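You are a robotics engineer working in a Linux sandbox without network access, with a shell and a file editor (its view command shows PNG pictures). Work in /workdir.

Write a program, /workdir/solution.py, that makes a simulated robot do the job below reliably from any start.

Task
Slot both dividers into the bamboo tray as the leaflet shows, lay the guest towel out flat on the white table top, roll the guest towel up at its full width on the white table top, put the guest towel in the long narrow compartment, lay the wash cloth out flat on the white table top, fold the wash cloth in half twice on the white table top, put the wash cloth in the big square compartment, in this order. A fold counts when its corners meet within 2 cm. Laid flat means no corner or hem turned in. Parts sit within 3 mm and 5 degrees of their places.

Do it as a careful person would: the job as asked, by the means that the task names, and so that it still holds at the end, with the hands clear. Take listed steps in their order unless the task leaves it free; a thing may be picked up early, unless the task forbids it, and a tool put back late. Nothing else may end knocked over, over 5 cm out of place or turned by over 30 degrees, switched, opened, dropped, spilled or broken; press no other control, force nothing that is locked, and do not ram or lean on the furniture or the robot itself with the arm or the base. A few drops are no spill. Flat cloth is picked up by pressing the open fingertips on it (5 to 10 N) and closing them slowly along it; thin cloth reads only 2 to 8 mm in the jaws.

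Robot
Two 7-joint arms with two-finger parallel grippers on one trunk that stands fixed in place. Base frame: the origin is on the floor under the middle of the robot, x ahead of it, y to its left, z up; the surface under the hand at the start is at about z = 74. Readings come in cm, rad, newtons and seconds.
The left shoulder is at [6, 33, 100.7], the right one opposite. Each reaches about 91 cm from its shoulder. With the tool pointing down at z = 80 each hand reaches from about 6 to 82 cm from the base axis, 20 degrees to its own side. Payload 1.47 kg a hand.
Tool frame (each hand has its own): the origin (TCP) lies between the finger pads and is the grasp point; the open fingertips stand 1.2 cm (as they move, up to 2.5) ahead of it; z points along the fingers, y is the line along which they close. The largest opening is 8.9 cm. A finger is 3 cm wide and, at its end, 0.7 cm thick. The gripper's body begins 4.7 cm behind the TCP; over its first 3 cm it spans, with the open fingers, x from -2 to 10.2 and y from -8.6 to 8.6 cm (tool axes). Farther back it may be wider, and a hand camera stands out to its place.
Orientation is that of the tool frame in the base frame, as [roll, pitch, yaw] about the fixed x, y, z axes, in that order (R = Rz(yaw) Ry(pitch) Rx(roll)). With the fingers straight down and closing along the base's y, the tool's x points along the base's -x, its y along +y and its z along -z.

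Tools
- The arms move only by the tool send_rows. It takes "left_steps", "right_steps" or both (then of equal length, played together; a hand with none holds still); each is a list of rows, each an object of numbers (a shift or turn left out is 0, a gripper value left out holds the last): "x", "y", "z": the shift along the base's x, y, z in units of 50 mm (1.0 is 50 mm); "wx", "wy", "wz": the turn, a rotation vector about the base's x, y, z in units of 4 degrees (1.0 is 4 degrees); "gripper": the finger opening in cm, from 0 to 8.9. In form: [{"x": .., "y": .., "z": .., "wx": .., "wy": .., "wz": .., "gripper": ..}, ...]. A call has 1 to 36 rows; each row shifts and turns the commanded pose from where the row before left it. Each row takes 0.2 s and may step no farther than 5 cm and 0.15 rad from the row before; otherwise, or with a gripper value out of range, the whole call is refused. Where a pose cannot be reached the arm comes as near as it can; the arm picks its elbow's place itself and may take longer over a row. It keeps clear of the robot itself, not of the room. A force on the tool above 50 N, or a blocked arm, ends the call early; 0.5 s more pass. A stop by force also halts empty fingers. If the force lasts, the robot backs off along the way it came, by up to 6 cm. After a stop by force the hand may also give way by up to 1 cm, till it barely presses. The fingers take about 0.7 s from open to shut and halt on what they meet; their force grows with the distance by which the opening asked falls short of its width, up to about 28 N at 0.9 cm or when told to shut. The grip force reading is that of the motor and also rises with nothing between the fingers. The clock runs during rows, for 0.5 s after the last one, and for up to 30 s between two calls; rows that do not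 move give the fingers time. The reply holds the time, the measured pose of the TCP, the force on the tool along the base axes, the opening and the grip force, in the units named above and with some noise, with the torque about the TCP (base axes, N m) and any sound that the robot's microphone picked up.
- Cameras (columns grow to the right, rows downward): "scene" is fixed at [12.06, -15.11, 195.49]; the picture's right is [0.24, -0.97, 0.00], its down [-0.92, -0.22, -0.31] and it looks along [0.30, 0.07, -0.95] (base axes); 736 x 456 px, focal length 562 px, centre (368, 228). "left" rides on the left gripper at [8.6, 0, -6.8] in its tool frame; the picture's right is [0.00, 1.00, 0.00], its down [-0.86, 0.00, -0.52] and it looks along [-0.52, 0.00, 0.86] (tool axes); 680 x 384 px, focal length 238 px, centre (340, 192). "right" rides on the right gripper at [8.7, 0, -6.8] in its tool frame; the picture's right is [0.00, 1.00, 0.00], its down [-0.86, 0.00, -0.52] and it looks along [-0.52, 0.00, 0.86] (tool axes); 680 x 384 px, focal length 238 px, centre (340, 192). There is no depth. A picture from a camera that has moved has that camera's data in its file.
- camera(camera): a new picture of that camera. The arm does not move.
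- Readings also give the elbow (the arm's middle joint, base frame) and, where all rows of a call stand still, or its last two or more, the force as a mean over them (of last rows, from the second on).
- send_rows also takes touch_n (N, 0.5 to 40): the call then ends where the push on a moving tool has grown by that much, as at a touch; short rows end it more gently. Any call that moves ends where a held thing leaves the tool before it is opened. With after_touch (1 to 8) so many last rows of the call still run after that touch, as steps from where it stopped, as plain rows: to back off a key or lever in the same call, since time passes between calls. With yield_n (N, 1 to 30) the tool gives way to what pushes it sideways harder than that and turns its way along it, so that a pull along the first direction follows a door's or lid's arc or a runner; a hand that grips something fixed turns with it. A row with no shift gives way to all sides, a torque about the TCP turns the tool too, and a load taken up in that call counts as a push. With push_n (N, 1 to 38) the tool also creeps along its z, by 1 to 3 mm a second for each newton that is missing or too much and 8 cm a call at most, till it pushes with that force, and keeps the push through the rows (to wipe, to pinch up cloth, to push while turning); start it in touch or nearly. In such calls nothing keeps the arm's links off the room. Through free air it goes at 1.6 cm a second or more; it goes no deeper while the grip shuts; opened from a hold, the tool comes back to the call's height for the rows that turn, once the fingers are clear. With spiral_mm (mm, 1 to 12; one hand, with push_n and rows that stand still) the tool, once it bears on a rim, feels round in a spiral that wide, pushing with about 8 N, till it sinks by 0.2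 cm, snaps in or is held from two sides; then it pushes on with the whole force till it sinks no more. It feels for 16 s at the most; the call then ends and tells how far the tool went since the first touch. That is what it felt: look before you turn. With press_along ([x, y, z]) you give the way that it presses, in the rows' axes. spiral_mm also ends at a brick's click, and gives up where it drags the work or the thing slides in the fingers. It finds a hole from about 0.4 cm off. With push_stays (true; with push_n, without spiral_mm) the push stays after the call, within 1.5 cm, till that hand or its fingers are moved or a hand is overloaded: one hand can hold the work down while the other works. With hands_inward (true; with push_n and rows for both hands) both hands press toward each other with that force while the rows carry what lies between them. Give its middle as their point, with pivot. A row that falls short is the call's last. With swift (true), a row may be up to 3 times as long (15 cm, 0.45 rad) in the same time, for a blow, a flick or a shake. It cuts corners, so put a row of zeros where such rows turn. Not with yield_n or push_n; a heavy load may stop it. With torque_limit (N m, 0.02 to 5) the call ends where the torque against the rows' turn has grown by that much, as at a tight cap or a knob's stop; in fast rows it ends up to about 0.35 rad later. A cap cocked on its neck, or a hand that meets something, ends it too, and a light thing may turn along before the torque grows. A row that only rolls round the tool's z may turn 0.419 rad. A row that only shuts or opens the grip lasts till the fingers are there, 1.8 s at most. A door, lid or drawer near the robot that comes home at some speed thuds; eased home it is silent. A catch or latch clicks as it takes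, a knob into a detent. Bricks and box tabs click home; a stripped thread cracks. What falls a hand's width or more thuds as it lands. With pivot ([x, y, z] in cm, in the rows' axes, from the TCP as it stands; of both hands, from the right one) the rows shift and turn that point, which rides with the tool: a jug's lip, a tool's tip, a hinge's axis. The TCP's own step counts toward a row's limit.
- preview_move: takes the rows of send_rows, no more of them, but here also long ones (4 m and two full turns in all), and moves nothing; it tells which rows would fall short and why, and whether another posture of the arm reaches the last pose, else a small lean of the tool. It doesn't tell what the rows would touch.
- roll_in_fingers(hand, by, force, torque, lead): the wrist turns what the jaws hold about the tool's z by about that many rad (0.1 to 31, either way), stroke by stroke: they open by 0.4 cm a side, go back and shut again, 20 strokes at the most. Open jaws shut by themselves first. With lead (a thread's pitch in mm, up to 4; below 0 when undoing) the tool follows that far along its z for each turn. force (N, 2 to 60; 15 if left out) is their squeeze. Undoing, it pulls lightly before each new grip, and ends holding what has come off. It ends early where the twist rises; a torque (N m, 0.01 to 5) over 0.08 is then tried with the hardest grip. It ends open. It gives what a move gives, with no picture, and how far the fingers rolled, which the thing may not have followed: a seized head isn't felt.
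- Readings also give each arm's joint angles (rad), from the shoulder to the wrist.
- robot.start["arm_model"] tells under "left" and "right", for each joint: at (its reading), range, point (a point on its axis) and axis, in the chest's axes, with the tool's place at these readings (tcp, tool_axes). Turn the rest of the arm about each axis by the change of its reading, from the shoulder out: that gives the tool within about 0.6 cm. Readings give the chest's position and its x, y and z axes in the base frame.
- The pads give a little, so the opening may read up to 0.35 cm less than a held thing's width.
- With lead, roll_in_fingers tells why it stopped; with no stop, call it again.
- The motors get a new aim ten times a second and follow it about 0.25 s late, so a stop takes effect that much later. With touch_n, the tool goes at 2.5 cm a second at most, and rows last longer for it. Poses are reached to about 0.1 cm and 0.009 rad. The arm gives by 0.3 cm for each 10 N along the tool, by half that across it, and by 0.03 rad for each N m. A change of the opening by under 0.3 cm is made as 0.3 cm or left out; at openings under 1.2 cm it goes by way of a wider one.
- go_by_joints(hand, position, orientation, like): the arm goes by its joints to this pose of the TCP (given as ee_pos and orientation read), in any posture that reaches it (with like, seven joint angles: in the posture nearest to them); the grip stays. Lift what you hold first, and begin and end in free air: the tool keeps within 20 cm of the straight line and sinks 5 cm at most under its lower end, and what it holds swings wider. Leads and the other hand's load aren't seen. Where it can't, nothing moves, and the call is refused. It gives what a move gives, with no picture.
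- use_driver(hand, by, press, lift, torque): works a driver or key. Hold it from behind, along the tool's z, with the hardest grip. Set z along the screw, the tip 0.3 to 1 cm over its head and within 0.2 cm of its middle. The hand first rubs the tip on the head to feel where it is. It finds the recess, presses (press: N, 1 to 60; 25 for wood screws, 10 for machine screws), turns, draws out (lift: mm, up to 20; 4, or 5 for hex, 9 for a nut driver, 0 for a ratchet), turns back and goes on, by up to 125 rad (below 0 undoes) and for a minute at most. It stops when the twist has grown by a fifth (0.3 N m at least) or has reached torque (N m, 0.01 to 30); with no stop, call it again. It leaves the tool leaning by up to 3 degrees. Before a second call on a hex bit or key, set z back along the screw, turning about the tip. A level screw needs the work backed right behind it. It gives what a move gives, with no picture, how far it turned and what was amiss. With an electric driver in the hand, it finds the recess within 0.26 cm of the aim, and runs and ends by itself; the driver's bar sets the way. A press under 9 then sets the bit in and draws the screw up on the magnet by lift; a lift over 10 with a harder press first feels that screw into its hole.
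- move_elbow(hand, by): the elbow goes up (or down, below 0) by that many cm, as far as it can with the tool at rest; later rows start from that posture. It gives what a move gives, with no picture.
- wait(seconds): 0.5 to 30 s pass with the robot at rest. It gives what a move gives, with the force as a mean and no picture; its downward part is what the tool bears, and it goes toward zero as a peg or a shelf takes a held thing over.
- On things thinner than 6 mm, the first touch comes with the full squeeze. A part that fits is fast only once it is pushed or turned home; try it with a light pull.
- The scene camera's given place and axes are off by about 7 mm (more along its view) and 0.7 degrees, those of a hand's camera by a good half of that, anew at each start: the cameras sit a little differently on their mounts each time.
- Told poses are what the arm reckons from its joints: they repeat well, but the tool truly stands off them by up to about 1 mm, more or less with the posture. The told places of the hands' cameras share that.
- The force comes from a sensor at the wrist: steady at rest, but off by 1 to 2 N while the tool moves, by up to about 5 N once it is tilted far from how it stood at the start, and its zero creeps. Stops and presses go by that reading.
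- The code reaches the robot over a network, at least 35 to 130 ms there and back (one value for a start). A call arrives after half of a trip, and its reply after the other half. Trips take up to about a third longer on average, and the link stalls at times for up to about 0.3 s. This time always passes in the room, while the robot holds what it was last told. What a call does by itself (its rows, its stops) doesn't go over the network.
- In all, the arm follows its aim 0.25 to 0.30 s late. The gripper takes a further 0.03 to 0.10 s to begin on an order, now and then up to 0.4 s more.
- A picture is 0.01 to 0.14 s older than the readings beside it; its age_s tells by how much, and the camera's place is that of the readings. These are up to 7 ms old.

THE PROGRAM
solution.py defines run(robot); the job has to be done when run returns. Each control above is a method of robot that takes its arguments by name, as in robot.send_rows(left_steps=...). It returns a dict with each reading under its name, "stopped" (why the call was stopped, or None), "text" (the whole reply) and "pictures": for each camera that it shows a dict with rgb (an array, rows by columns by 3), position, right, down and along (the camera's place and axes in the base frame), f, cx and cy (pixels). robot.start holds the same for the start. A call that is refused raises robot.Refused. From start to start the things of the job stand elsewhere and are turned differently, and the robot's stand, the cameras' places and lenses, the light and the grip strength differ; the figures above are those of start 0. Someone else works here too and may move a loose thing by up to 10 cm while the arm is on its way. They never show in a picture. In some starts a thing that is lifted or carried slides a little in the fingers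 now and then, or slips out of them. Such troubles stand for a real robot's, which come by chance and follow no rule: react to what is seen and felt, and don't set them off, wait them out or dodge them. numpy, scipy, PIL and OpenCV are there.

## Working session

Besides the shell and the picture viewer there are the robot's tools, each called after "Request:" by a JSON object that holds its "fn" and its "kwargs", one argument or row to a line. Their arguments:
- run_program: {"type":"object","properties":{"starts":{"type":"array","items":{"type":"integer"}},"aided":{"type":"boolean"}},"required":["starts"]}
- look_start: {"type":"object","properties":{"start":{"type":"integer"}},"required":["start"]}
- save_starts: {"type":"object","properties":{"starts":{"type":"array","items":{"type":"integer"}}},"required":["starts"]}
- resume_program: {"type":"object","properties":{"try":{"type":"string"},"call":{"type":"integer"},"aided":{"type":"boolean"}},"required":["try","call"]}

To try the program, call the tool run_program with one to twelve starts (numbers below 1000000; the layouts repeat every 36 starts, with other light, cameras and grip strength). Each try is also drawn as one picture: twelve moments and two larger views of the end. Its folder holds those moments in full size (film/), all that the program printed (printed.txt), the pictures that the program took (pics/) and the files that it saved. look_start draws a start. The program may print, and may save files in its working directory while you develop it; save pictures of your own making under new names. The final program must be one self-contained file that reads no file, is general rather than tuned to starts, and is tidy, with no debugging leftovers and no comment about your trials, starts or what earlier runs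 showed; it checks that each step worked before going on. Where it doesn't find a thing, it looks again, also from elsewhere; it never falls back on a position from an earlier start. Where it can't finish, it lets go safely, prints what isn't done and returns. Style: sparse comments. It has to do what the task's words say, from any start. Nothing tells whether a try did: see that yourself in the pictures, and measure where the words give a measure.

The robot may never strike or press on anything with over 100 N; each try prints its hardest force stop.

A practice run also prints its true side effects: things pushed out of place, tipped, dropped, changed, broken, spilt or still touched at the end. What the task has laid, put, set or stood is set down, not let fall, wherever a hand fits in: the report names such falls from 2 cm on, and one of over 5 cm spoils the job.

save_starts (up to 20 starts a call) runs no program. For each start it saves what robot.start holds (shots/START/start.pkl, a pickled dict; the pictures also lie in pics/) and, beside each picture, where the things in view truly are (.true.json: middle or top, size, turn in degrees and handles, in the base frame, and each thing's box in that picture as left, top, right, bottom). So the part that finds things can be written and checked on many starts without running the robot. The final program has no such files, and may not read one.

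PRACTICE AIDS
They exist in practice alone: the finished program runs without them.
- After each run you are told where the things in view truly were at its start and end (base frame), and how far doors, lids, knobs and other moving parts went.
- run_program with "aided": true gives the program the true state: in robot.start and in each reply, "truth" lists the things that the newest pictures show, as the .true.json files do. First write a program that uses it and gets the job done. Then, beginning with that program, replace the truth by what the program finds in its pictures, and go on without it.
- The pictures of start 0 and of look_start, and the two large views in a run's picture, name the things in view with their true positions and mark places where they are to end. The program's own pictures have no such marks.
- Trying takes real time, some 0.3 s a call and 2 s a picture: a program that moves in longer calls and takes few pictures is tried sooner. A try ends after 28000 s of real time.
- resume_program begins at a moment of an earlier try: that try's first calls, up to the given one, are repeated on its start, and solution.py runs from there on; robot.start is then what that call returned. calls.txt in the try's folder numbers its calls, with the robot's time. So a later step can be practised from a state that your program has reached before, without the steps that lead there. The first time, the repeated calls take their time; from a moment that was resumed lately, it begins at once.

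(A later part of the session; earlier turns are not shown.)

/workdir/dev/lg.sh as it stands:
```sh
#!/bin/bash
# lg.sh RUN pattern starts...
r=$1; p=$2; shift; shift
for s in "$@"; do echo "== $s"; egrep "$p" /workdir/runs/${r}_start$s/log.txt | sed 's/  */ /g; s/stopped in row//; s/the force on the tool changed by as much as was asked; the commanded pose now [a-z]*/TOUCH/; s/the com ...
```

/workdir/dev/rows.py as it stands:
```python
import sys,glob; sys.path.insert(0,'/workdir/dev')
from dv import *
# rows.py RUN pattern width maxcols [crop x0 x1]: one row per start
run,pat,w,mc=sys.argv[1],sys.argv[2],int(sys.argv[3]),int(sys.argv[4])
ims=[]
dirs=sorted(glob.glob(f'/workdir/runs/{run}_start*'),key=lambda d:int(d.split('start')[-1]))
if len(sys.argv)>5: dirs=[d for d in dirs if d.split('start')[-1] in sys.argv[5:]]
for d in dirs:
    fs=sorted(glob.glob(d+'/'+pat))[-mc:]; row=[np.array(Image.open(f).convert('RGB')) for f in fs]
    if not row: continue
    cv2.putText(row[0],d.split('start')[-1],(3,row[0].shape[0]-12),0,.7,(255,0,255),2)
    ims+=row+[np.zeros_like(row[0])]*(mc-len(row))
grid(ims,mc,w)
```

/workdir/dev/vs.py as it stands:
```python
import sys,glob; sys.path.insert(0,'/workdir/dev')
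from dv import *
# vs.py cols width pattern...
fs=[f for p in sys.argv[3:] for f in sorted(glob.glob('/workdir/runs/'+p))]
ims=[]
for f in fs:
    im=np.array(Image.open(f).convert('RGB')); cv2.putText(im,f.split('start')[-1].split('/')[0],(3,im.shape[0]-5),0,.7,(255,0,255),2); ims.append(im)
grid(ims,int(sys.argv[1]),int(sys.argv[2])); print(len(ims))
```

Request:
{"fn": "run_program", "kwargs": {
  "starts": [7,9,19,28,13,16,43,45,55,64,79,81],
  "aided": true
}}

```text
start 7: the program ran to its end; ended at 700 s after 289 calls; force stops 0; side effects: none; picture: runs/061_start7/film.png
truly, at the start (base frame, cm): bamboo tray middle [53.9, -57.3, 76.2], turned 7.0 degrees; long divider middle [76.7, -18.9, 76.9], turned -79.0 degrees; short divider middle [72.2, -19.8, 76.9], turned -79.0 degrees; guest towel middle [47.7, 20.4, 76.2], its own corners [[37.2, 15.5, 74.5], [48.0, 10.8, 76.4], [61.0, 11.6, 74.5], [39.0, 22.7, 78.4]], 27% lying open; white table top top [69.0, -15.0, 74.0], turned -90.0 degrees; long narrow compartment top [43.9, -58.6, 74.6], turned 7.0 degrees; wash cloth middle [74.8, 13.0, 76.0], its own corners [[84.2, 3.5, 74.3], [76.3, 14.9, 74.3], [73.2, 24.1, 74.3], [67.2, 5.9, 74.8]], 31% lying open; big square compartment top [59.7, -63.1, 74.6], turned 7.0 degrees
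truly, at the end (base frame, cm): bamboo tray middle [53.9, -57.3, 76.2], turned 7.0 degrees; long divider middle [76.7, -18.9, 76.9], turned -79.0 degrees; short divider middle [72.2, -19.8, 76.9], turned -79.0 degrees; guest towel middle [79.4, 44.9, 75.9], its own corners [[68.1, 36.6, 74.5], [76.9, 35.3, 76.7], [91.7, 36.0, 74.5], [71.3, 50.4, 78.0]], 30% lying open; white table top top [69.0, -15.0, 74.0], turned -90.0 degrees; long narrow compartment top [43.9, -58.6, 74.6], turned 7.0 degrees; wash cloth middle [59.7, -62.4, 75.8], its own corners [[67.2, -67.6, 76.1], [67.1, -66.6, 77.2], [66.8, -66.9, 74.9], [66.9, -68.4, 75.4]], 27% lying open; big square compartment top [59.7, -63.1, 74.6], turned 7.0 degrees; leaflet middle [85.3, -59.7, 87.3], turned -92.0 degrees

start 9: the program ran to its end; ended at 688 s after 271 calls; force stops 0; side effects: none; picture: runs/061_start9/film.png
truly, at the start (base frame, cm): bamboo tray middle [58.7, -56.5, 76.2], turned -92.0 degrees; long divider middle [73.7, -20.2, 76.9], turned -103.0 degrees; short divider middle [69.2, -19.2, 76.9], turned -103.0 degrees; guest towel middle [51.4, 25.8, 76.2], its own corners [[40.2, 21.6, 74.5], [55.9, 18.2, 76.0], [64.3, 16.1, 74.5], [43.3, 29.0, 78.9]], 28% lying open; white table top top [74.0, -10.0, 74.0], turned -90.0 degrees; long narrow compartment top [59.0, -46.5, 74.6], turned -92.0 degrees; wash cloth middle [78.6, 20.5, 76.1], its own corners [[87.7, 11.1, 74.3], [80.4, 22.7, 74.3], [78.5, 30.2, 74.9], [71.7, 14.7, 74.8]], 28% lying open; big square compartment top [52.0, -61.4, 74.6], turned -92.0 degrees; divider rack middle [71.5, -20.4, 74.9], turned -103.0 degrees
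truly, at the end (base frame, cm): bamboo tray middle [58.7, -56.5, 76.2], turned -92.0 degrees; long divider middle [73.7, -20.2, 76.9], turned -103.0 degrees; short divider middle [69.2, -19.2, 76.9], turned -103.0 degrees; guest towel middle [78.5, 49.0, 75.8], its own corners [[70.4, 37.7, 74.6], [82.2, 42.3, 77.6], [89.6, 38.9, 74.6], [70.3, 53.2, 78.6]], 31% lying open; white table top top [74.0, -10.0, 74.0], turned -90.0 degrees; long narrow compartment top [59.0, -46.5, 74.6], turned -92.0 degrees; wash cloth middle [50.2, 14.5, 75.8], its own corners [[55.1, 8.1, 76.7], [55.3, 6.9, 75.8], [55.4, 7.7, 74.9], [50.6, 10.8, 74.2]], 24% lying open; big square compartment top [52.1, -61.4, 74.6], turned -92.0 degrees

start 19: the program ran to its end; ended at 705 s after 281 calls; force stops 0; side effects: none; picture: runs/061_start19/film.png
truly, at the start (base frame, cm): bamboo tray middle [45.9, -53.0, 76.2], turned -4.0 degrees; long divider middle [67.1, -22.0, 76.9], turned -97.0 degrees; short divider middle [62.6, -21.4, 76.9], turned -97.0 degrees; guest towel middle [36.2, 20.9, 76.1], its own corners [[25.5, 16.3, 74.5], [40.0, 11.2, 76.9], [49.0, 11.9, 74.7], [27.7, 23.6, 78.4]], 29% lying open; white table top top [59.0, -15.0, 74.0], turned -90.0 degrees; long narrow compartment top [35.8, -52.3, 74.6], turned -4.0 degrees; wash cloth middle [64.7, 12.8, 76.0], its own corners [[72.7, 2.0, 74.3], [67.0, 14.9, 74.2], [65.6, 23.3, 74.6], [55.3, 7.7, 74.8]], 30% lying open; big square compartment top [50.4, -59.9, 74.6], turned -4.0 degrees
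truly, at the end (base frame, cm): bamboo tray middle [45.9, -53.0, 76.2], turned -4.0 degrees; long divider middle [67.1, -22.0, 76.9], turned -97.0 degrees; short divider middle [62.6, -21.4, 76.9], turned -97.0 degrees; guest towel middle [72.6, 44.2, 75.9], its own corners [[67.8, 31.2, 74.6], [79.0, 35.2, 75.0], [85.3, 37.7, 74.8], [63.8, 43.6, 78.2]], 32% lying open; white table top top [59.0, -15.0, 74.0], turned -90.0 degrees; long narrow compartment top [35.8, -52.3, 74.6], turned -4.0 degrees; wash cloth middle [53.8, 14.6, 74.5], its own corners [[59.4, 24.4, 74.3], [64.5, -1.9, 74.3], [38.0, 4.3, 74.3], [44.4, 31.1, 74.7]], 88% lying open; big square compartment top [50.4, -59.9, 74.6], turned -4.0 degrees; divider rack middle [64.9, -22.5, 74.9], turned -97.0 degrees

start 28: the program ran to its end; ended at 723 s after 267 calls; force stops 0; side effects: none; picture: runs/061_start28/film.png
truly, at the start (base frame, cm): bamboo tray middle [59.2, -64.4, 76.2], turned -89.0 degrees; long divider middle [68.7, -29.4, 76.9], turned -93.0 degrees; short divider middle [64.1, -29.1, 76.9], turned -93.0 degrees; guest towel middle [47.0, 15.9, 76.1], its own corners [[36.2, 11.0, 74.5], [50.2, 5.6, 77.1], [59.4, 7.1, 74.7], [40.1, 19.5, 76.4]], 28% lying open; white table top top [69.0, -20.0, 74.0], turned -90.0 degrees; long narrow compartment top [59.0, -54.4, 74.6], turned -89.0 degrees; wash cloth middle [76.2, 13.7, 75.9], its own corners [[86.8, 5.0, 74.3], [77.9, 16.0, 74.2], [74.1, 24.6, 74.3], [68.1, 5.5, 74.8]], 33% lying open; big square compartment top [52.8, -69.6, 74.6], turned -89.0 degrees
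truly, at the end (base frame, cm): bamboo tray middle [59.2, -64.4, 76.2], turned -89.0 degrees; long divider middle [68.7, -29.4, 76.9], turned -93.0 degrees; short divider middle [64.1, -29.1, 76.9], turned -93.0 degrees; guest towel middle [76.3, 38.5, 75.5], its own corners [[57.8, 31.8, 74.5], [83.8, 28.6, 74.9], [87.1, 30.6, 74.9], [69.6, 39.5, 76.9]], 42% lying open; white table top top [69.0, -20.0, 74.0], turned -90.0 degrees; long narrow compartment top [59.0, -54.4, 74.6], turned -89.0 degrees; wash cloth middle [52.9, -67.7, 75.9], its own corners [[59.3, -75.0, 75.7], [58.7, -75.3, 75.1], [61.7, -69.2, 75.1], [59.6, -73.6, 76.1]], 30% lying open; big square compartment top [52.8, -69.6, 74.6], turned -89.0 degrees

start 13: the program ran to its end; ended at 700 s after 317 calls; force stops 0; side effects: none; picture: runs/061_start13/film.png
truly, at the start (base frame, cm): bamboo tray middle [44.6, -59.5, 76.2], turned 160.0 degrees; long divider middle [55.1, -18.5, 76.9], turned -93.0 degrees; short divider middle [50.5, -18.3, 76.9], turned -93.0 degrees; guest towel middle [37.4, 24.9, 76.1], its own corners [[26.5, 23.3, 74.5], [39.3, 16.1, 74.3], [47.4, 12.3, 74.8], [29.0, 29.3, 79.8]], 29% lying open; white table top top [59.0, -15.0, 74.0], turned -90.0 degrees; long narrow compartment top [54.0, -63.0, 74.6], turned 160.0 degrees; wash cloth middle [64.8, 16.9, 75.9], its own corners [[71.9, 5.8, 74.3], [66.9, 18.5, 74.3], [64.8, 28.1, 74.3], [54.8, 10.6, 74.8]], 33% lying open; big square compartment top [42.1, -51.7, 74.6], turned 160.0 degrees; divider rack middle [52.9, -19.2, 74.9], turned -93.0 degrees
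truly, at the end (base frame, cm): bamboo tray middle [44.8, -59.6, 76.2], turned 160.0 degrees; long divider middle [49.0, -61.2, 77.1], turned -110.0 degrees; short divider middle [38.7, -61.4, 77.1], turned 160.0 degrees; guest towel middle [71.5, 44.6, 75.6], its own corners [[64.3, 29.7, 74.5], [81.7, 40.1, 74.9], [85.5, 41.0, 74.9], [63.4, 41.7, 78.4]], 36% lying open; white table top top [59.0, -15.0, 74.0], turned -90.0 degrees; long narrow compartment top [54.2, -63.1, 74.6], turned 160.0 degrees; wash cloth middle [49.9, 10.0, 74.3], its own corners [[35.6, 22.6, 74.3], [62.4, 24.8, 74.3], [64.4, -2.7, 74.3], [37.1, -4.3, 74.3]], 100% lying open; big square compartment top [42.3, -51.7, 74.6], turned 160.0 degrees; divider rack middle [53.0, -19.2, 74.9], turned -93.0 degrees

start 16: the program ran to its end; ended at 716 s after 340 calls; force stops 0; side effects: none; picture: runs/061_start16/film.png
truly, at the start (base frame, cm): bamboo tray middle [42.2, -54.4, 76.2], turned 0.0 degrees; long divider middle [54.1, -16.9, 76.9], turned -101.0 degrees; short divider middle [49.6, -16.0, 76.9], turned -101.0 degrees; guest towel middle [38.3, 23.4, 76.1], its own corners [[27.1, 19.7, 74.4], [41.3, 13.3, 76.9], [51.3, 13.6, 74.6], [30.0, 26.5, 78.9]], 29% lying open; white table top top [59.0, -15.0, 74.0], turned -90.0 degrees; long narrow compartment top [32.2, -54.4, 74.6], turned 0.0 degrees; wash cloth middle [68.8, 13.2, 75.9], its own corners [[73.5, 1.2, 74.3], [71.2, 14.2, 74.3], [71.8, 24.3, 74.3], [57.5, 9.3, 74.8]], 34% lying open; big square compartment top [47.3, -60.9, 74.6], turned 0.0 degrees; divider rack middle [51.9, -17.2, 74.9], turned -101.0 degrees
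truly, at the end (base frame, cm): bamboo tray middle [42.4, -54.5, 76.2], turned 0.0 degrees; long divider middle [37.8, -54.5, 77.1], turned 90.0 degrees; short divider middle [47.4, -50.7, 77.1], turned 180.0 degrees; guest towel middle [71.7, 44.3, 75.8], its own corners [[67.0, 30.5, 74.5], [79.6, 37.5, 77.1], [87.0, 40.5, 74.3], [63.6, 43.4, 79.6]], 32% lying open; white table top top [59.0, -15.0, 74.0], turned -90.0 degrees; long narrow compartment top [32.3, -54.6, 74.6], turned 0.0 degrees; wash cloth middle [57.6, 15.2, 74.7], its own corners [[64.7, -0.6, 75.1], [66.6, 25.6, 75.1], [66.6, 27.4, 74.3], [44.5, 14.8, 74.5]], 58% lying open; big square compartment top [47.4, -61.0, 74.6], turned 0.0 degrees; divider rack middle [51.0, -13.5, 74.9], turned -98.0 degrees

start 43: the program ran to its end; ended at 442 s after 185 calls; force stops 0; side effects: none; picture: runs/061_start43/film.png
truly, at the start (base frame, cm): bamboo tray middle [53.9, -57.3, 76.2], turned 7.0 degrees; long divider middle [76.7, -18.9, 76.9], turned -79.0 degrees; short divider middle [72.2, -19.8, 76.9], turned -79.0 degrees; guest towel middle [47.7, 20.3, 76.2], its own corners [[37.2, 15.5, 74.5], [48.0, 10.8, 76.4], [61.0, 11.5, 74.5], [39.0, 22.7, 78.4]], 27% lying open; white table top top [69.0, -15.0, 74.0], turned -90.0 degrees; long narrow compartment top [43.9, -58.6, 74.6], turned 7.0 degrees; wash cloth middle [74.8, 13.0, 76.0], its own corners [[84.2, 3.5, 74.3], [76.3, 14.9, 74.3], [73.2, 24.1, 74.3], [67.2, 5.9, 74.8]], 31% lying open; big square compartment top [59.7, -63.1, 74.6], turned 7.0 degrees
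truly, at the end (base frame, cm): bamboo tray middle [53.9, -57.3, 76.2], turned 7.0 degrees; long divider middle [78.2, -19.9, 76.9], turned -93.0 degrees; short divider middle [73.6, -19.5, 76.9], turned -92.0 degrees; guest towel middle [44.6, -58.5, 76.6], its own corners [[42.8, -72.0, 76.7], [40.9, -46.9, 75.7], [48.2, -45.1, 74.9], [47.5, -69.9, 74.8]], 21% lying open; white table top top [69.0, -15.0, 74.0], turned -90.0 degrees; long narrow compartment top [43.9, -58.6, 74.6], turned 7.0 degrees; wash cloth middle [80.0, 45.5, 75.7], its own corners [[93.0, 44.9, 74.3], [79.1, 48.3, 74.3], [70.1, 51.8, 74.8], [85.0, 35.5, 75.0]], 34% lying open; big square compartment top [59.7, -63.1, 74.6], turned 7.0 degrees

start 45: the program ran to its end; ended at 683 s after 283 calls; force stops 0; side effects: guest towel on the floor; picture: runs/061_start45/film.png
truly, at the start (base frame, cm): bamboo tray middle [58.7, -56.5, 76.2], turned -92.0 degrees; long divider middle [73.7, -20.2, 76.9], turned -103.0 degrees; short divider middle [69.2, -19.2, 76.9], turned -103.0 degrees; guest towel middle [51.4, 25.8, 76.2], its own corners [[40.2, 21.6, 74.5], [55.9, 18.2, 76.0], [64.3, 16.1, 74.5], [43.3, 29.0, 78.9]], 28% lying open; white table top top [74.0, -10.0, 74.0], turned -90.0 degrees; long narrow compartment top [59.0, -46.5, 74.6], turned -92.0 degrees; wash cloth middle [78.6, 20.5, 76.1], its own corners [[87.7, 11.1, 74.3], [80.4, 22.7, 74.3], [78.5, 30.2, 74.9], [71.7, 14.7, 74.8]], 28% lying open; big square compartment top [52.0, -61.4, 74.6], turned -92.0 degrees
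truly, at the end (base frame, cm): bamboo tray middle [58.7, -56.5, 76.2], turned -92.0 degrees; long divider middle [73.6, -20.5, 76.9], turned -103.0 degrees; short divider middle [69.2, -19.2, 76.9], turned -103.0 degrees; guest towel middle [34.1, 14.9, 2.0], its own corners [[22.0, 15.6, 2.5], [46.8, 19.5, 1.8], [36.8, 20.9, 0.3], [22.6, 21.7, 0.7]], 26% lying open; white table top top [74.0, -10.0, 74.0], turned -90.0 degrees; long narrow compartment top [59.0, -46.5, 74.6], turned -92.0 degrees; wash cloth middle [79.2, 48.7, 75.8], its own corners [[92.7, 48.3, 74.3], [79.3, 51.5, 74.3], [71.8, 55.0, 74.8], [82.2, 38.3, 74.7]], 32% lying open; big square compartment top [52.1, -61.4, 74.6], turned -92.0 degrees

start 55: the program ran to its end; ended at 451 s after 186 calls; force stops 0; side effects: none; picture: runs/061_start55/film.png
truly, at the start (base frame, cm): bamboo tray middle [45.8, -53.0, 76.2], turned -4.0 degrees; long divider middle [67.1, -22.0, 76.9], turned -97.0 degrees; short divider middle [62.5, -21.4, 76.9], turned -97.0 degrees; guest towel middle [36.2, 20.9, 76.1], its own corners [[25.5, 16.3, 74.5], [40.0, 11.2, 76.9], [49.0, 11.9, 74.7], [27.7, 23.6, 78.4]], 29% lying open; white table top top [59.0, -15.0, 74.0], turned -90.0 degrees; long narrow compartment top [35.8, -52.3, 74.6], turned -4.0 degrees; wash cloth middle [64.7, 12.8, 76.0], its own corners [[72.7, 2.0, 74.3], [67.0, 14.9, 74.2], [65.6, 23.3, 74.6], [55.3, 7.7, 74.8]], 30% lying open; big square compartment top [50.4, -59.9, 74.6], turned -4.0 degrees; divider rack middle [64.9, -22.5, 74.9], turned -97.0 degrees
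truly, at the end (base frame, cm): bamboo tray middle [45.8, -53.0, 76.2], turned -4.0 degrees; long divider middle [67.1, -22.0, 76.9], turned -97.0 degrees; short divider middle [62.5, -21.4, 76.9], turned -97.0 degrees; guest towel middle [35.4, -52.6, 77.0], its own corners [[33.7, -65.3, 77.0], [36.6, -39.5, 76.8], [40.5, -40.5, 77.7], [37.0, -65.4, 77.9]], 17% lying open; white table top top [59.0, -15.0, 74.0], turned -90.0 degrees; wash cloth middle [73.8, 45.9, 75.7], its own corners [[87.0, 48.6, 74.3], [72.9, 49.1, 74.3], [63.0, 49.9, 74.3], [78.3, 34.6, 74.8]], 34% lying open; big square compartment top [50.4, -59.9, 74.6], turned -4.0 degrees

start 64: the program ran to its end; ended at 702 s after 276 calls; force stops 0; side effects: none; picture: runs/061_start64/film.png
truly, at the start (base frame, cm): bamboo tray middle [59.2, -64.5, 76.2], turned -89.0 degrees; long divider middle [68.7, -29.4, 76.9], turned -93.0 degrees; short divider middle [64.1, -29.1, 76.9], turned -93.0 degrees; guest towel middle [47.0, 15.9, 76.1], its own corners [[36.2, 11.0, 74.5], [50.2, 5.6, 77.1], [59.4, 7.1, 74.7], [40.1, 19.5, 76.4]], 28% lying open; white table top top [69.0, -20.0, 74.0], turned -90.0 degrees; long narrow compartment top [59.0, -54.4, 74.6], turned -89.0 degrees; wash cloth middle [76.2, 13.7, 75.9], its own corners [[86.8, 5.0, 74.3], [77.9, 16.0, 74.2], [74.1, 24.6, 74.3], [68.1, 5.5, 74.8]], 33% lying open; big square compartment top [52.8, -69.6, 74.6], turned -89.0 degrees; divider rack middle [66.5, -30.0, 74.9], turned -93.0 degrees
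truly, at the end (base frame, cm): bamboo tray middle [59.2, -64.5, 76.2], turned -89.0 degrees; long divider middle [68.7, -29.4, 76.9], turned -93.0 degrees; short divider middle [64.1, -29.1, 76.9], turned -93.0 degrees; guest towel middle [52.0, 4.2, 76.5], its own corners [[46.5, 8.2, 77.9], [49.3, 8.9, 74.3], [46.6, 9.2, 74.7], [40.7, 4.2, 74.3]], 18% lying open; white table top top [69.0, -20.0, 74.0], turned -90.0 degrees; long narrow compartment top [59.0, -54.4, 74.6], turned -89.0 degrees; wash cloth middle [80.0, 40.2, 75.7], its own corners [[93.9, 42.2, 74.3], [79.6, 43.1, 74.3], [70.3, 46.2, 74.3], [81.5, 28.5, 74.8]], 35% lying open; big square compartment top [52.8, -69.6, 74.6], turned -89.0 degrees

start 79: the program ran to its end; ended at 690 s after 262 calls; force stops 0; side effects: none; picture: runs/061_start79/film.png
truly, at the start (base frame, cm): bamboo tray middle [53.9, -57.3, 76.2], turned 7.0 degrees; long divider middle [76.7, -18.9, 76.9], turned -79.0 degrees; short divider middle [72.2, -19.8, 76.9], turned -79.0 degrees; guest towel middle [47.7, 20.3, 76.2], its own corners [[37.2, 15.5, 74.5], [48.0, 10.8, 76.4], [61.0, 11.5, 74.5], [39.0, 22.7, 78.4]], 27% lying open; white table top top [69.0, -15.0, 74.0], turned -90.0 degrees; long narrow compartment top [43.9, -58.6, 74.6], turned 7.0 degrees; wash cloth middle [74.8, 13.0, 76.0], its own corners [[84.2, 3.5, 74.3], [76.3, 14.9, 74.3], [73.2, 24.1, 74.3], [67.2, 5.9, 74.8]], 31% lying open; big square compartment top [59.7, -63.1, 74.6], turned 7.0 degrees
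truly, at the end (base frame, cm): bamboo tray middle [53.9, -57.3, 76.2], turned 7.0 degrees; long divider middle [76.7, -18.9, 76.9], turned -79.0 degrees; short divider middle [72.2, -19.8, 76.9], turned -79.0 degrees; guest towel middle [52.5, 15.2, 74.6], its own corners [[40.7, 34.4, 74.5], [67.4, 27.9, 74.9], [54.4, 7.5, 74.8], [43.4, -4.6, 74.3]], 77% lying open; white table top top [69.0, -15.0, 74.0], turned -90.0 degrees; long narrow compartment top [43.9, -58.6, 74.6], turned 7.0 degrees; wash cloth middle [80.3, 46.2, 75.7], its own corners [[93.2, 46.3, 74.3], [79.2, 48.6, 74.3], [69.2, 50.1, 74.3], [85.8, 36.0, 74.8]], 34% lying open; big square compartment top [59.7, -63.1, 74.6], turned 7.0 degrees; divider rack middle [74.8, -20.0, 74.9], turned -79.0 degrees

start 81: the program ran to its end; ended at 708 s after 274 calls; force stops 0; side effects: none; picture: runs/061_start81/film.png
truly, at the start (base frame, cm): bamboo tray middle [58.7, -56.5, 76.2], turned -92.0 degrees; long divider middle [73.7, -20.2, 76.9], turned -103.0 degrees; short divider middle [69.2, -19.1, 76.9], turned -103.0 degrees; guest towel middle [51.4, 25.8, 76.2], its own corners [[40.2, 21.6, 74.5], [55.9, 18.2, 76.0], [64.3, 16.1, 74.5], [43.3, 29.0, 78.9]], 28% lying open; white table top top [74.0, -10.0, 74.0], turned -90.0 degrees; long narrow compartment top [59.0, -46.5, 74.6], turned -92.0 degrees; wash cloth middle [78.6, 20.5, 76.1], its own corners [[87.7, 11.1, 74.3], [80.4, 22.7, 74.3], [78.5, 30.2, 74.9], [71.7, 14.7, 74.8]], 28% lying open; big square compartment top [52.1, -61.3, 74.6], turned -92.0 degrees; divider rack middle [71.5, -20.4, 74.9], turned -103.0 degrees
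truly, at the end (base frame, cm): bamboo tray middle [58.7, -56.5, 76.2], turned -92.0 degrees; long divider middle [73.6, -19.9, 76.9], turned -95.0 degrees; short divider middle [68.7, -19.5, 76.9], turned -95.0 degrees; guest towel middle [53.7, 15.6, 76.1], its own corners [[60.7, 8.2, 74.3], [45.6, 12.4, 74.8], [53.3, 21.8, 75.4], [61.3, 18.3, 74.3]], 25% lying open; white table top top [74.0, -10.0, 74.0], turned -90.0 degrees; long narrow compartment top [59.0, -46.5, 74.6], turned -92.0 degrees; wash cloth middle [79.2, 49.2, 75.8], its own corners [[92.7, 49.9, 74.3], [79.1, 52.2, 74.3], [71.5, 55.0, 74.9], [82.8, 39.0, 74.7]], 32% lying open; big square compartment top [52.1, -61.3, 74.6], turned -92.0 degrees
```

```bash
cd /workdir; W=170 dev/lg.sh 061 'FOLD1|TIDY|TRAY|EXC|STOP|LOST|flatten' 7 9 19 28 13 16 | sed 's/\[[0-9]* \([0-9]*s\)\] /\1 /; s/  */ /g'; python3 dev/sm.py 061 43 45 55 64 79 81;  python3 dev/rows.py 061 'p*.png' 190 8 43 45 55 64 79 81; cp dev/a.png dev/b.png; python3 dev/vs.py 8 190 '061_start*/m*.png'
```

```text
== 7
208s flatten -> Shape 
251s FOLD1 True 13.8x28.1 gap0.9 [0. -0.5] [-0.4 -0.8]
284s TIDY True [14.5 12.2 1.8 1.9 13.6 0.6 153.] max 1.4 s[0.8 0.1 0. 1.4] t[0. 0.3 0.4 0.6]
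314s TRAY False [16.3 13.9 1.8 1.9 14.2 1.4 161.2] max 5.4 s[5. 0.8 0. 2.] t[0. 1.5 2. 1.6]
593s flatten -> Shape 
635s FOLD1 True 13.6x28.2 gap0.6 [-0.2 -1.5] [-0.7 -0.4]
669s TIDY True [14.2 12.1 1.7 1.7 14.1 0.8 147.5] max 1.4 s[0.7 0. 0.2 1.4] t[0. 0.4 0.1 0.2]
700s TRAY True [14.4 12.9 1.1 1.3 14. 0.7 162.8] max 1.8 s[1.5 0. 0.7 1.7] t[0.4 0.6 0.1 0.]
== 9
201s flatten -> Shape 
237s FOLD1 True 13.7x28.2 gap0.8 [0.4 -1.3] [-0.5 -0.6]
272s TIDY True [14.4 12.6 1.4 1.5 13.7 0.6 158.3] max 1.0 s[0.8 0.1 0. 0.9] t[0. 0.5 0. 0.4]
538s flatten -> Shape 
579s FOLD1 True 13.6x28.0 gap0.6 [0. -0.5] [-0.6 -0.6]
614s TIDY True [14.3 12.3 1.5 1.6 13.7 0.3 161.] max 1.3 s[1.1 0.4 0. 1.3] t[0. 0.5 0.5 0.8]
643s TRAY True [14.6 13.1 1. 1.1 14.3 1. 170.9] max 6.2 s[3.3 0.2 0. 1.2] t[5.2 0.3 0. 0.1]
== 19
170s flatten -> Shape 
205s FOLD1 True 13.7x27.6 gap0.5 [-0.4 -1.2] [0. -0.2]
240s TIDY True [13.9 11.6 1.7 1.8 14.1 0.9 149.7] max 1.4 s[0.3 0. 0.8 1.4] t[0. 0.2 0.6 0.2]
268s TRAY True [14.4 12.9 1. 1.2 14. 0.6 164.1] max 1.4 s[1.4 0. 0.4 0.9] t[0. 0.2 0.5 0.4]
439s flatten -> Shape 
475s FOLD1 True 13.9x28.1 gap0.6 [0.4 -0.9] [0.1 -0.5]
509s TIDY True [14.6 12.2 2. 2.1 13.8 0.8 163.8] max 2.0 s[0.8 0.4 0. 1.9] t[0.1 0. 0.6 0.]
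538s TRAY False [16.8 14. 2.1 2.2 15.1 2. 179.8] max 6.9 s[5.9 0.9 0. 2.] t[0. 3.2 3.6 2.9]
== 28
157s flatten -> Shape 
198s FOLD1 True 13.6x28.0 gap0.5 [-0.8 -1.2] [-0.4 -0.7]
234s TIDY True [14.3 12.5 1.4 1.5 14.2 0.9 172.7] max 1.3 s[1. 0.4 0. 1.2] t[0.1 0.6 0.5 0.]
264s TRAY True [14.3 12.5 1.1 1.2 14.3 0.9 167.1] max 1.6 s[0.8 0. 0. 1.3] t[0.1 0.3 0.9 0.]
622s flatten -> Shape 
658s FOLD1 True 13.8x28.4 gap0.8 [0.3 -1.] [-0.9 -0.7]
693s TIDY True [14.6 12.2 2. 2. 14.2 0.9 170.7] max 1.3 s[0.9 0.2 0. 1.3] t[0. 0.5 0.1 0.]
== 13
300s flatten -> Shape 
336s FOLD1 True 13.9x28.2 gap0.8 [0.4 -0.7] [-0.9 -1.1]
372s TIDY False [14.4 11.6 2.4 2.4 14.2 1. 153.7] max 2.4 s[1. 0. 0.5 2.4] t[0.1 0.5 0.3 0.]
== 16
332s flatten -> Shape 
369s FOLD1 False 15.1x27.8 gap1.2 [-4. -0.1] [-0.4 2.2]
498s flatten -> Shape 
534s FOLD1 True 13.8x28.1 gap0.7 [0. -0.4] [0. -0.8]
567s TIDY True [14.5 12.6 1.6 1.7 14.6 1.2 175.9] max 2.4 s[2.4 1.6 0. 1.9] t[0.4 0.5 0.4 0.]
== 43: lane(34,54.75,37.50,0.70) 1w.30 sl 2w.32 park 3g.28 W 4g.79 T 5g1.00 @172s [flat 6:35.1x27.8 F 7:30.3x27.7 A 8:20.1x28.5 B 9:17.4x28.4 A 10:10.8x29.2 B 11:8.7x29.1 in9.11,26.55],79.1 stow:True@442s
== 45: lane(38.50,60,42,-1.40) 1w.29 sl 2w.32 park 3g.28 W 4g.80 T 5g1.00 @173s [flat 6:31.6x27.8 F 7:27.4x27.9 A 8:16.6x29.1 B 9:16.4x28.4 A 10:8.3x29.7 B 11:7.9x29.8 in80.4 stow:False@464s 12g.19 set_down retrieve 13g.04 sl 14g.04 sl 15g.04 sl !r !r 16g.04 sl !r 17g.04 sl 18g.04 sl 19g.04 sl 20g.04 sl
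== 55: lane(23.75,55,37,-2) 1w.30 sl 2w.33 park 3g.29 W 4g.80 T 5g1.01 @169s [flat 6:33.2x27.8 F 7:28.3x27.9 A 8:18.1x28.5 B 9:15.7x28.8 A 10:7.4x30.0 B 11:7.3x30.0 in7.96,26.53],80.5 stow:True@451s
== 64: lane(33.50,50,37,-9.80) 1w.32 sl 2w.34 park 3g.28 W 4g.81 T 5g1.00 @162s [flat 6:36.0x27.9 F 7:31.3x27.7 A 8:21.5x28.5 B 9:19.3x28.3 A 10:11.0x29.7 B 11:9.7x28.6 set_down 12g.22 SHtop 13g.15 sl 14g.14 sl 15g.14 sl 16g.14 SHtop 17g.14 SLIPPED set_down 18g.16 sl 19g.16 sl 20g.17 sl 21g.16 sl 22g.17 set_down
== 79: lane(33.50,55.50,37,0.40) 1w.31 sl 2w.34 park 3g.28 W 4g.80 W 5g.92 T 6g.99 @230s [flat 7:34.6x27.7 F 8:29.7x27.8 A 9:19.7x28.4 B 10:21.1x28.2 A 11:12.9x29.3 B 12:11.9x28.7 set_down 13g.29 SHtop 14g.24 W 15g.49 W 16g.93 sl
== 81: lane(38.50,59.25,42,-1.10) 1w.29 sl 2w.32 park 3g.27 SLIPPED set_down 4g.28 W 5g.75 T 6g.98 W 7g1.00 @253s [flat 8:32.8x27.7 F 9:26.1x28.1 set_down 10g.66 T 11g.68 W 12g1.00 @461s [flat 13:31.2x27.9 F 14:25.2x28.0 A 15:17.3x28.8 B 16:11.0x28.5 in81.7 stow:False@664s 17g.20 set_down retrieve
16
```

View /workdir/dev/b.png

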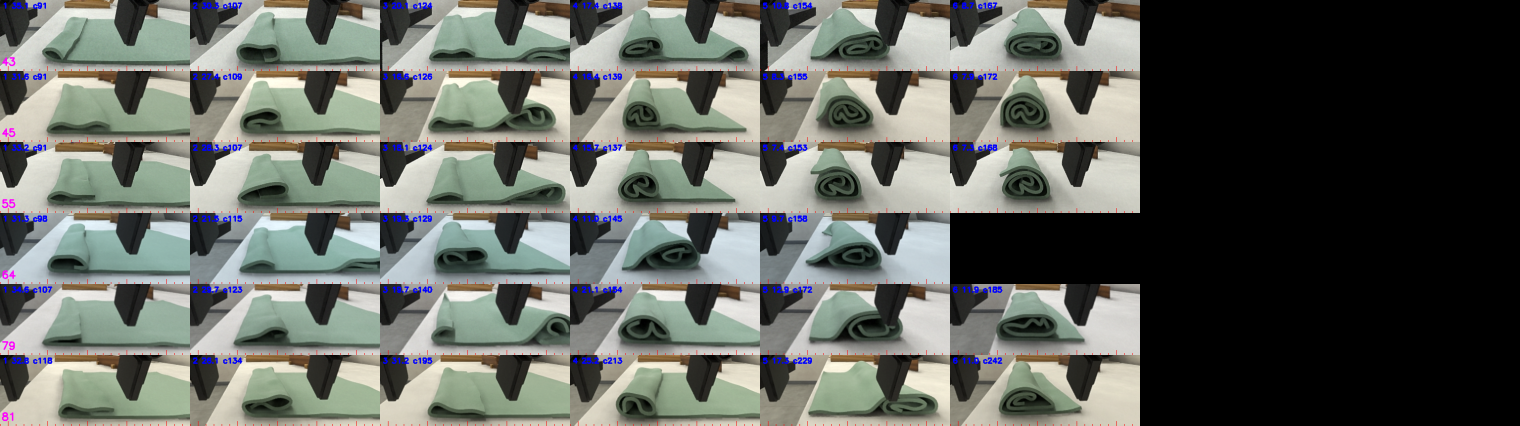

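View /workdir/dev/a.png

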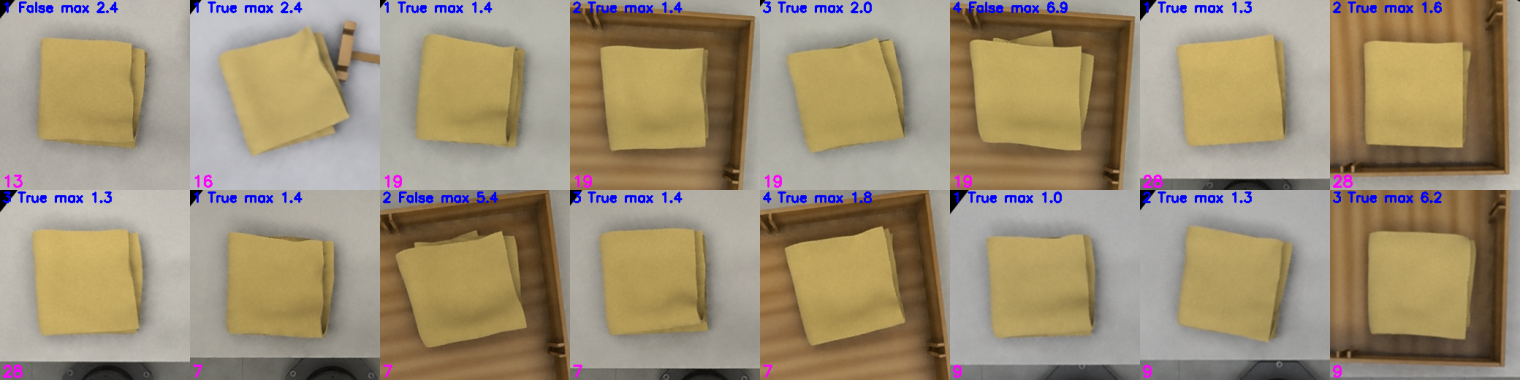

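```bash
cd /workdir && sed -n '/in_tray/,$p' runs/061_start45/log.txt | head -14 | cut -c1-220; echo; for s in 64 79 81; do grep -B3 -A3 "EXC" runs/061_start$s/log.txt | cut -c1-200; echo; done; grep -A12 "TIDY True" runs/061_start9/log.txt | head -8 | cut -c1-200; python3 dev/vs.py 4 384 '061_start43/p06.png' '061_start45/p06.png' '061_start55/p06.png' '059_start11/p04.png' '059_start26/p03.png' '059_start30/p04.png' '059_start5/p04.png' '061_start81/p06.png'; cp dev/a.png dev/b.png;  python3 dev/vs.py 5 300 '061_start45/t*.png' '061_start45/v1[234]g.png' '061_start81/t*.png' '061_start64/v1[1-5]g.png'
```

```text
[190 464s] in_tray guest towel None 80.4
[190 464s] stow -> False 
[194 471s] look 12 g a0.19 0.19 o[ 45.  -45.5] -4d 27.4x9.7 gap2.6 80.4
[200 489s] pinch [('r', 1.2, 0.0)]
[204 510s] set_down -> None 
[204 510s] retrieve -> None 
[219 534s] look 13 g a0.04 0.26 o[25.2 25.7] 4d 9.9x4.7 gap1.6 5.2
[222 544s] pinch [('l', 0.0, 0.0)]
[223 547s] slide -> None 
[227 552s] look 14 g a0.04 0.26 o[23.  21.8] 0d 9.9x4.8 gap1.6 5.2
[230 562s] pinch [('l', 0.0, 0.01)]
[231 565s] slide -> None 
[235 572s] look 15 g a0.04 0.26 o[24.9 15.6] 5d 9.9x4.6 gap1.6 5.2
[238 583s] pinch [('l', 0.0, 0.01)]

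[154 379s] tuck_tail -> None 
[158 387s] look 11 g a0.21 0.21 o[37.2  3.2] 2d 9.7x28.6 gap2.1 78.5
[163 398s] shape_up -> Shape 
[165 406s] EXC the roll is not where it was seen
[169 418s] set_down -> None 
[173 424s] look 12 g a0.22 0.22 o[37.2  3.1] 1d 9.7x28.6 gap2.0 78.3
[177 447s] pinch [('l', 0.89, 0.0)]

[181 471s] tuck_tail -> None 
[185 480s] look 12 g a0.30 0.3 o[35.1 14.9] 2d 11.9x28.7 gap1.8 77.7
[194 503s] pinch [('l', 0.44, 0.07), ('r', 0.0, 0.07)]
[194 503s] EXC guest towel
[198 517s] set_down -> None 
[202 525s] look 13 g a0.29 0.29 o[32.6 14.8] 2d 12.4x28.4 gap2.3 77.6
[206 541s] pinch [('l', 0.76, 0.01)]

[128 315s] flip -> None [0.64, 1.27]
[134 327s] look 9 g a0.67 0.67 o[44.3  9.6] 5d 26.1x28.1 gap0.6 76.8
[143 350s] pinch [('l', 0.36, 0.08), ('r', 0.0, 0.47)]
[143 350s] EXC guest towel
[147 364s] set_down -> None 
[151 371s] look 10 g a0.66 0.66 o[44.3  9.7] 5d 26.2x28.2 gap1.0 76.8
[155 386s] pinch [('0@1.4', 0.88, 0.01), ('1@2.0', 0.85, 0.01)]

[118 272s] TIDY True [ 14.4  12.6   1.4   1.5  13.7   0.6 158.3] max 1.0 s[0.8 0.1 0.  0.9] t[0.  0.5 0.  0.4]
[118 272s] shape_up -> Shape 
[121 281s] pinch [('r', 0.87, 0.2)]
[130 300s] in_tray wash cloth None 77.6
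[130 300s] stow -> False 
[136 311s] look 8 w a0.31 0.3 o[ 45.2 -58.8] 0d 15.7x16.7 gap2.3 77.6
[142 328s] pinch [('r', 1.23, 0.01)]
[147 350s] set_down -> None 
8
10
```

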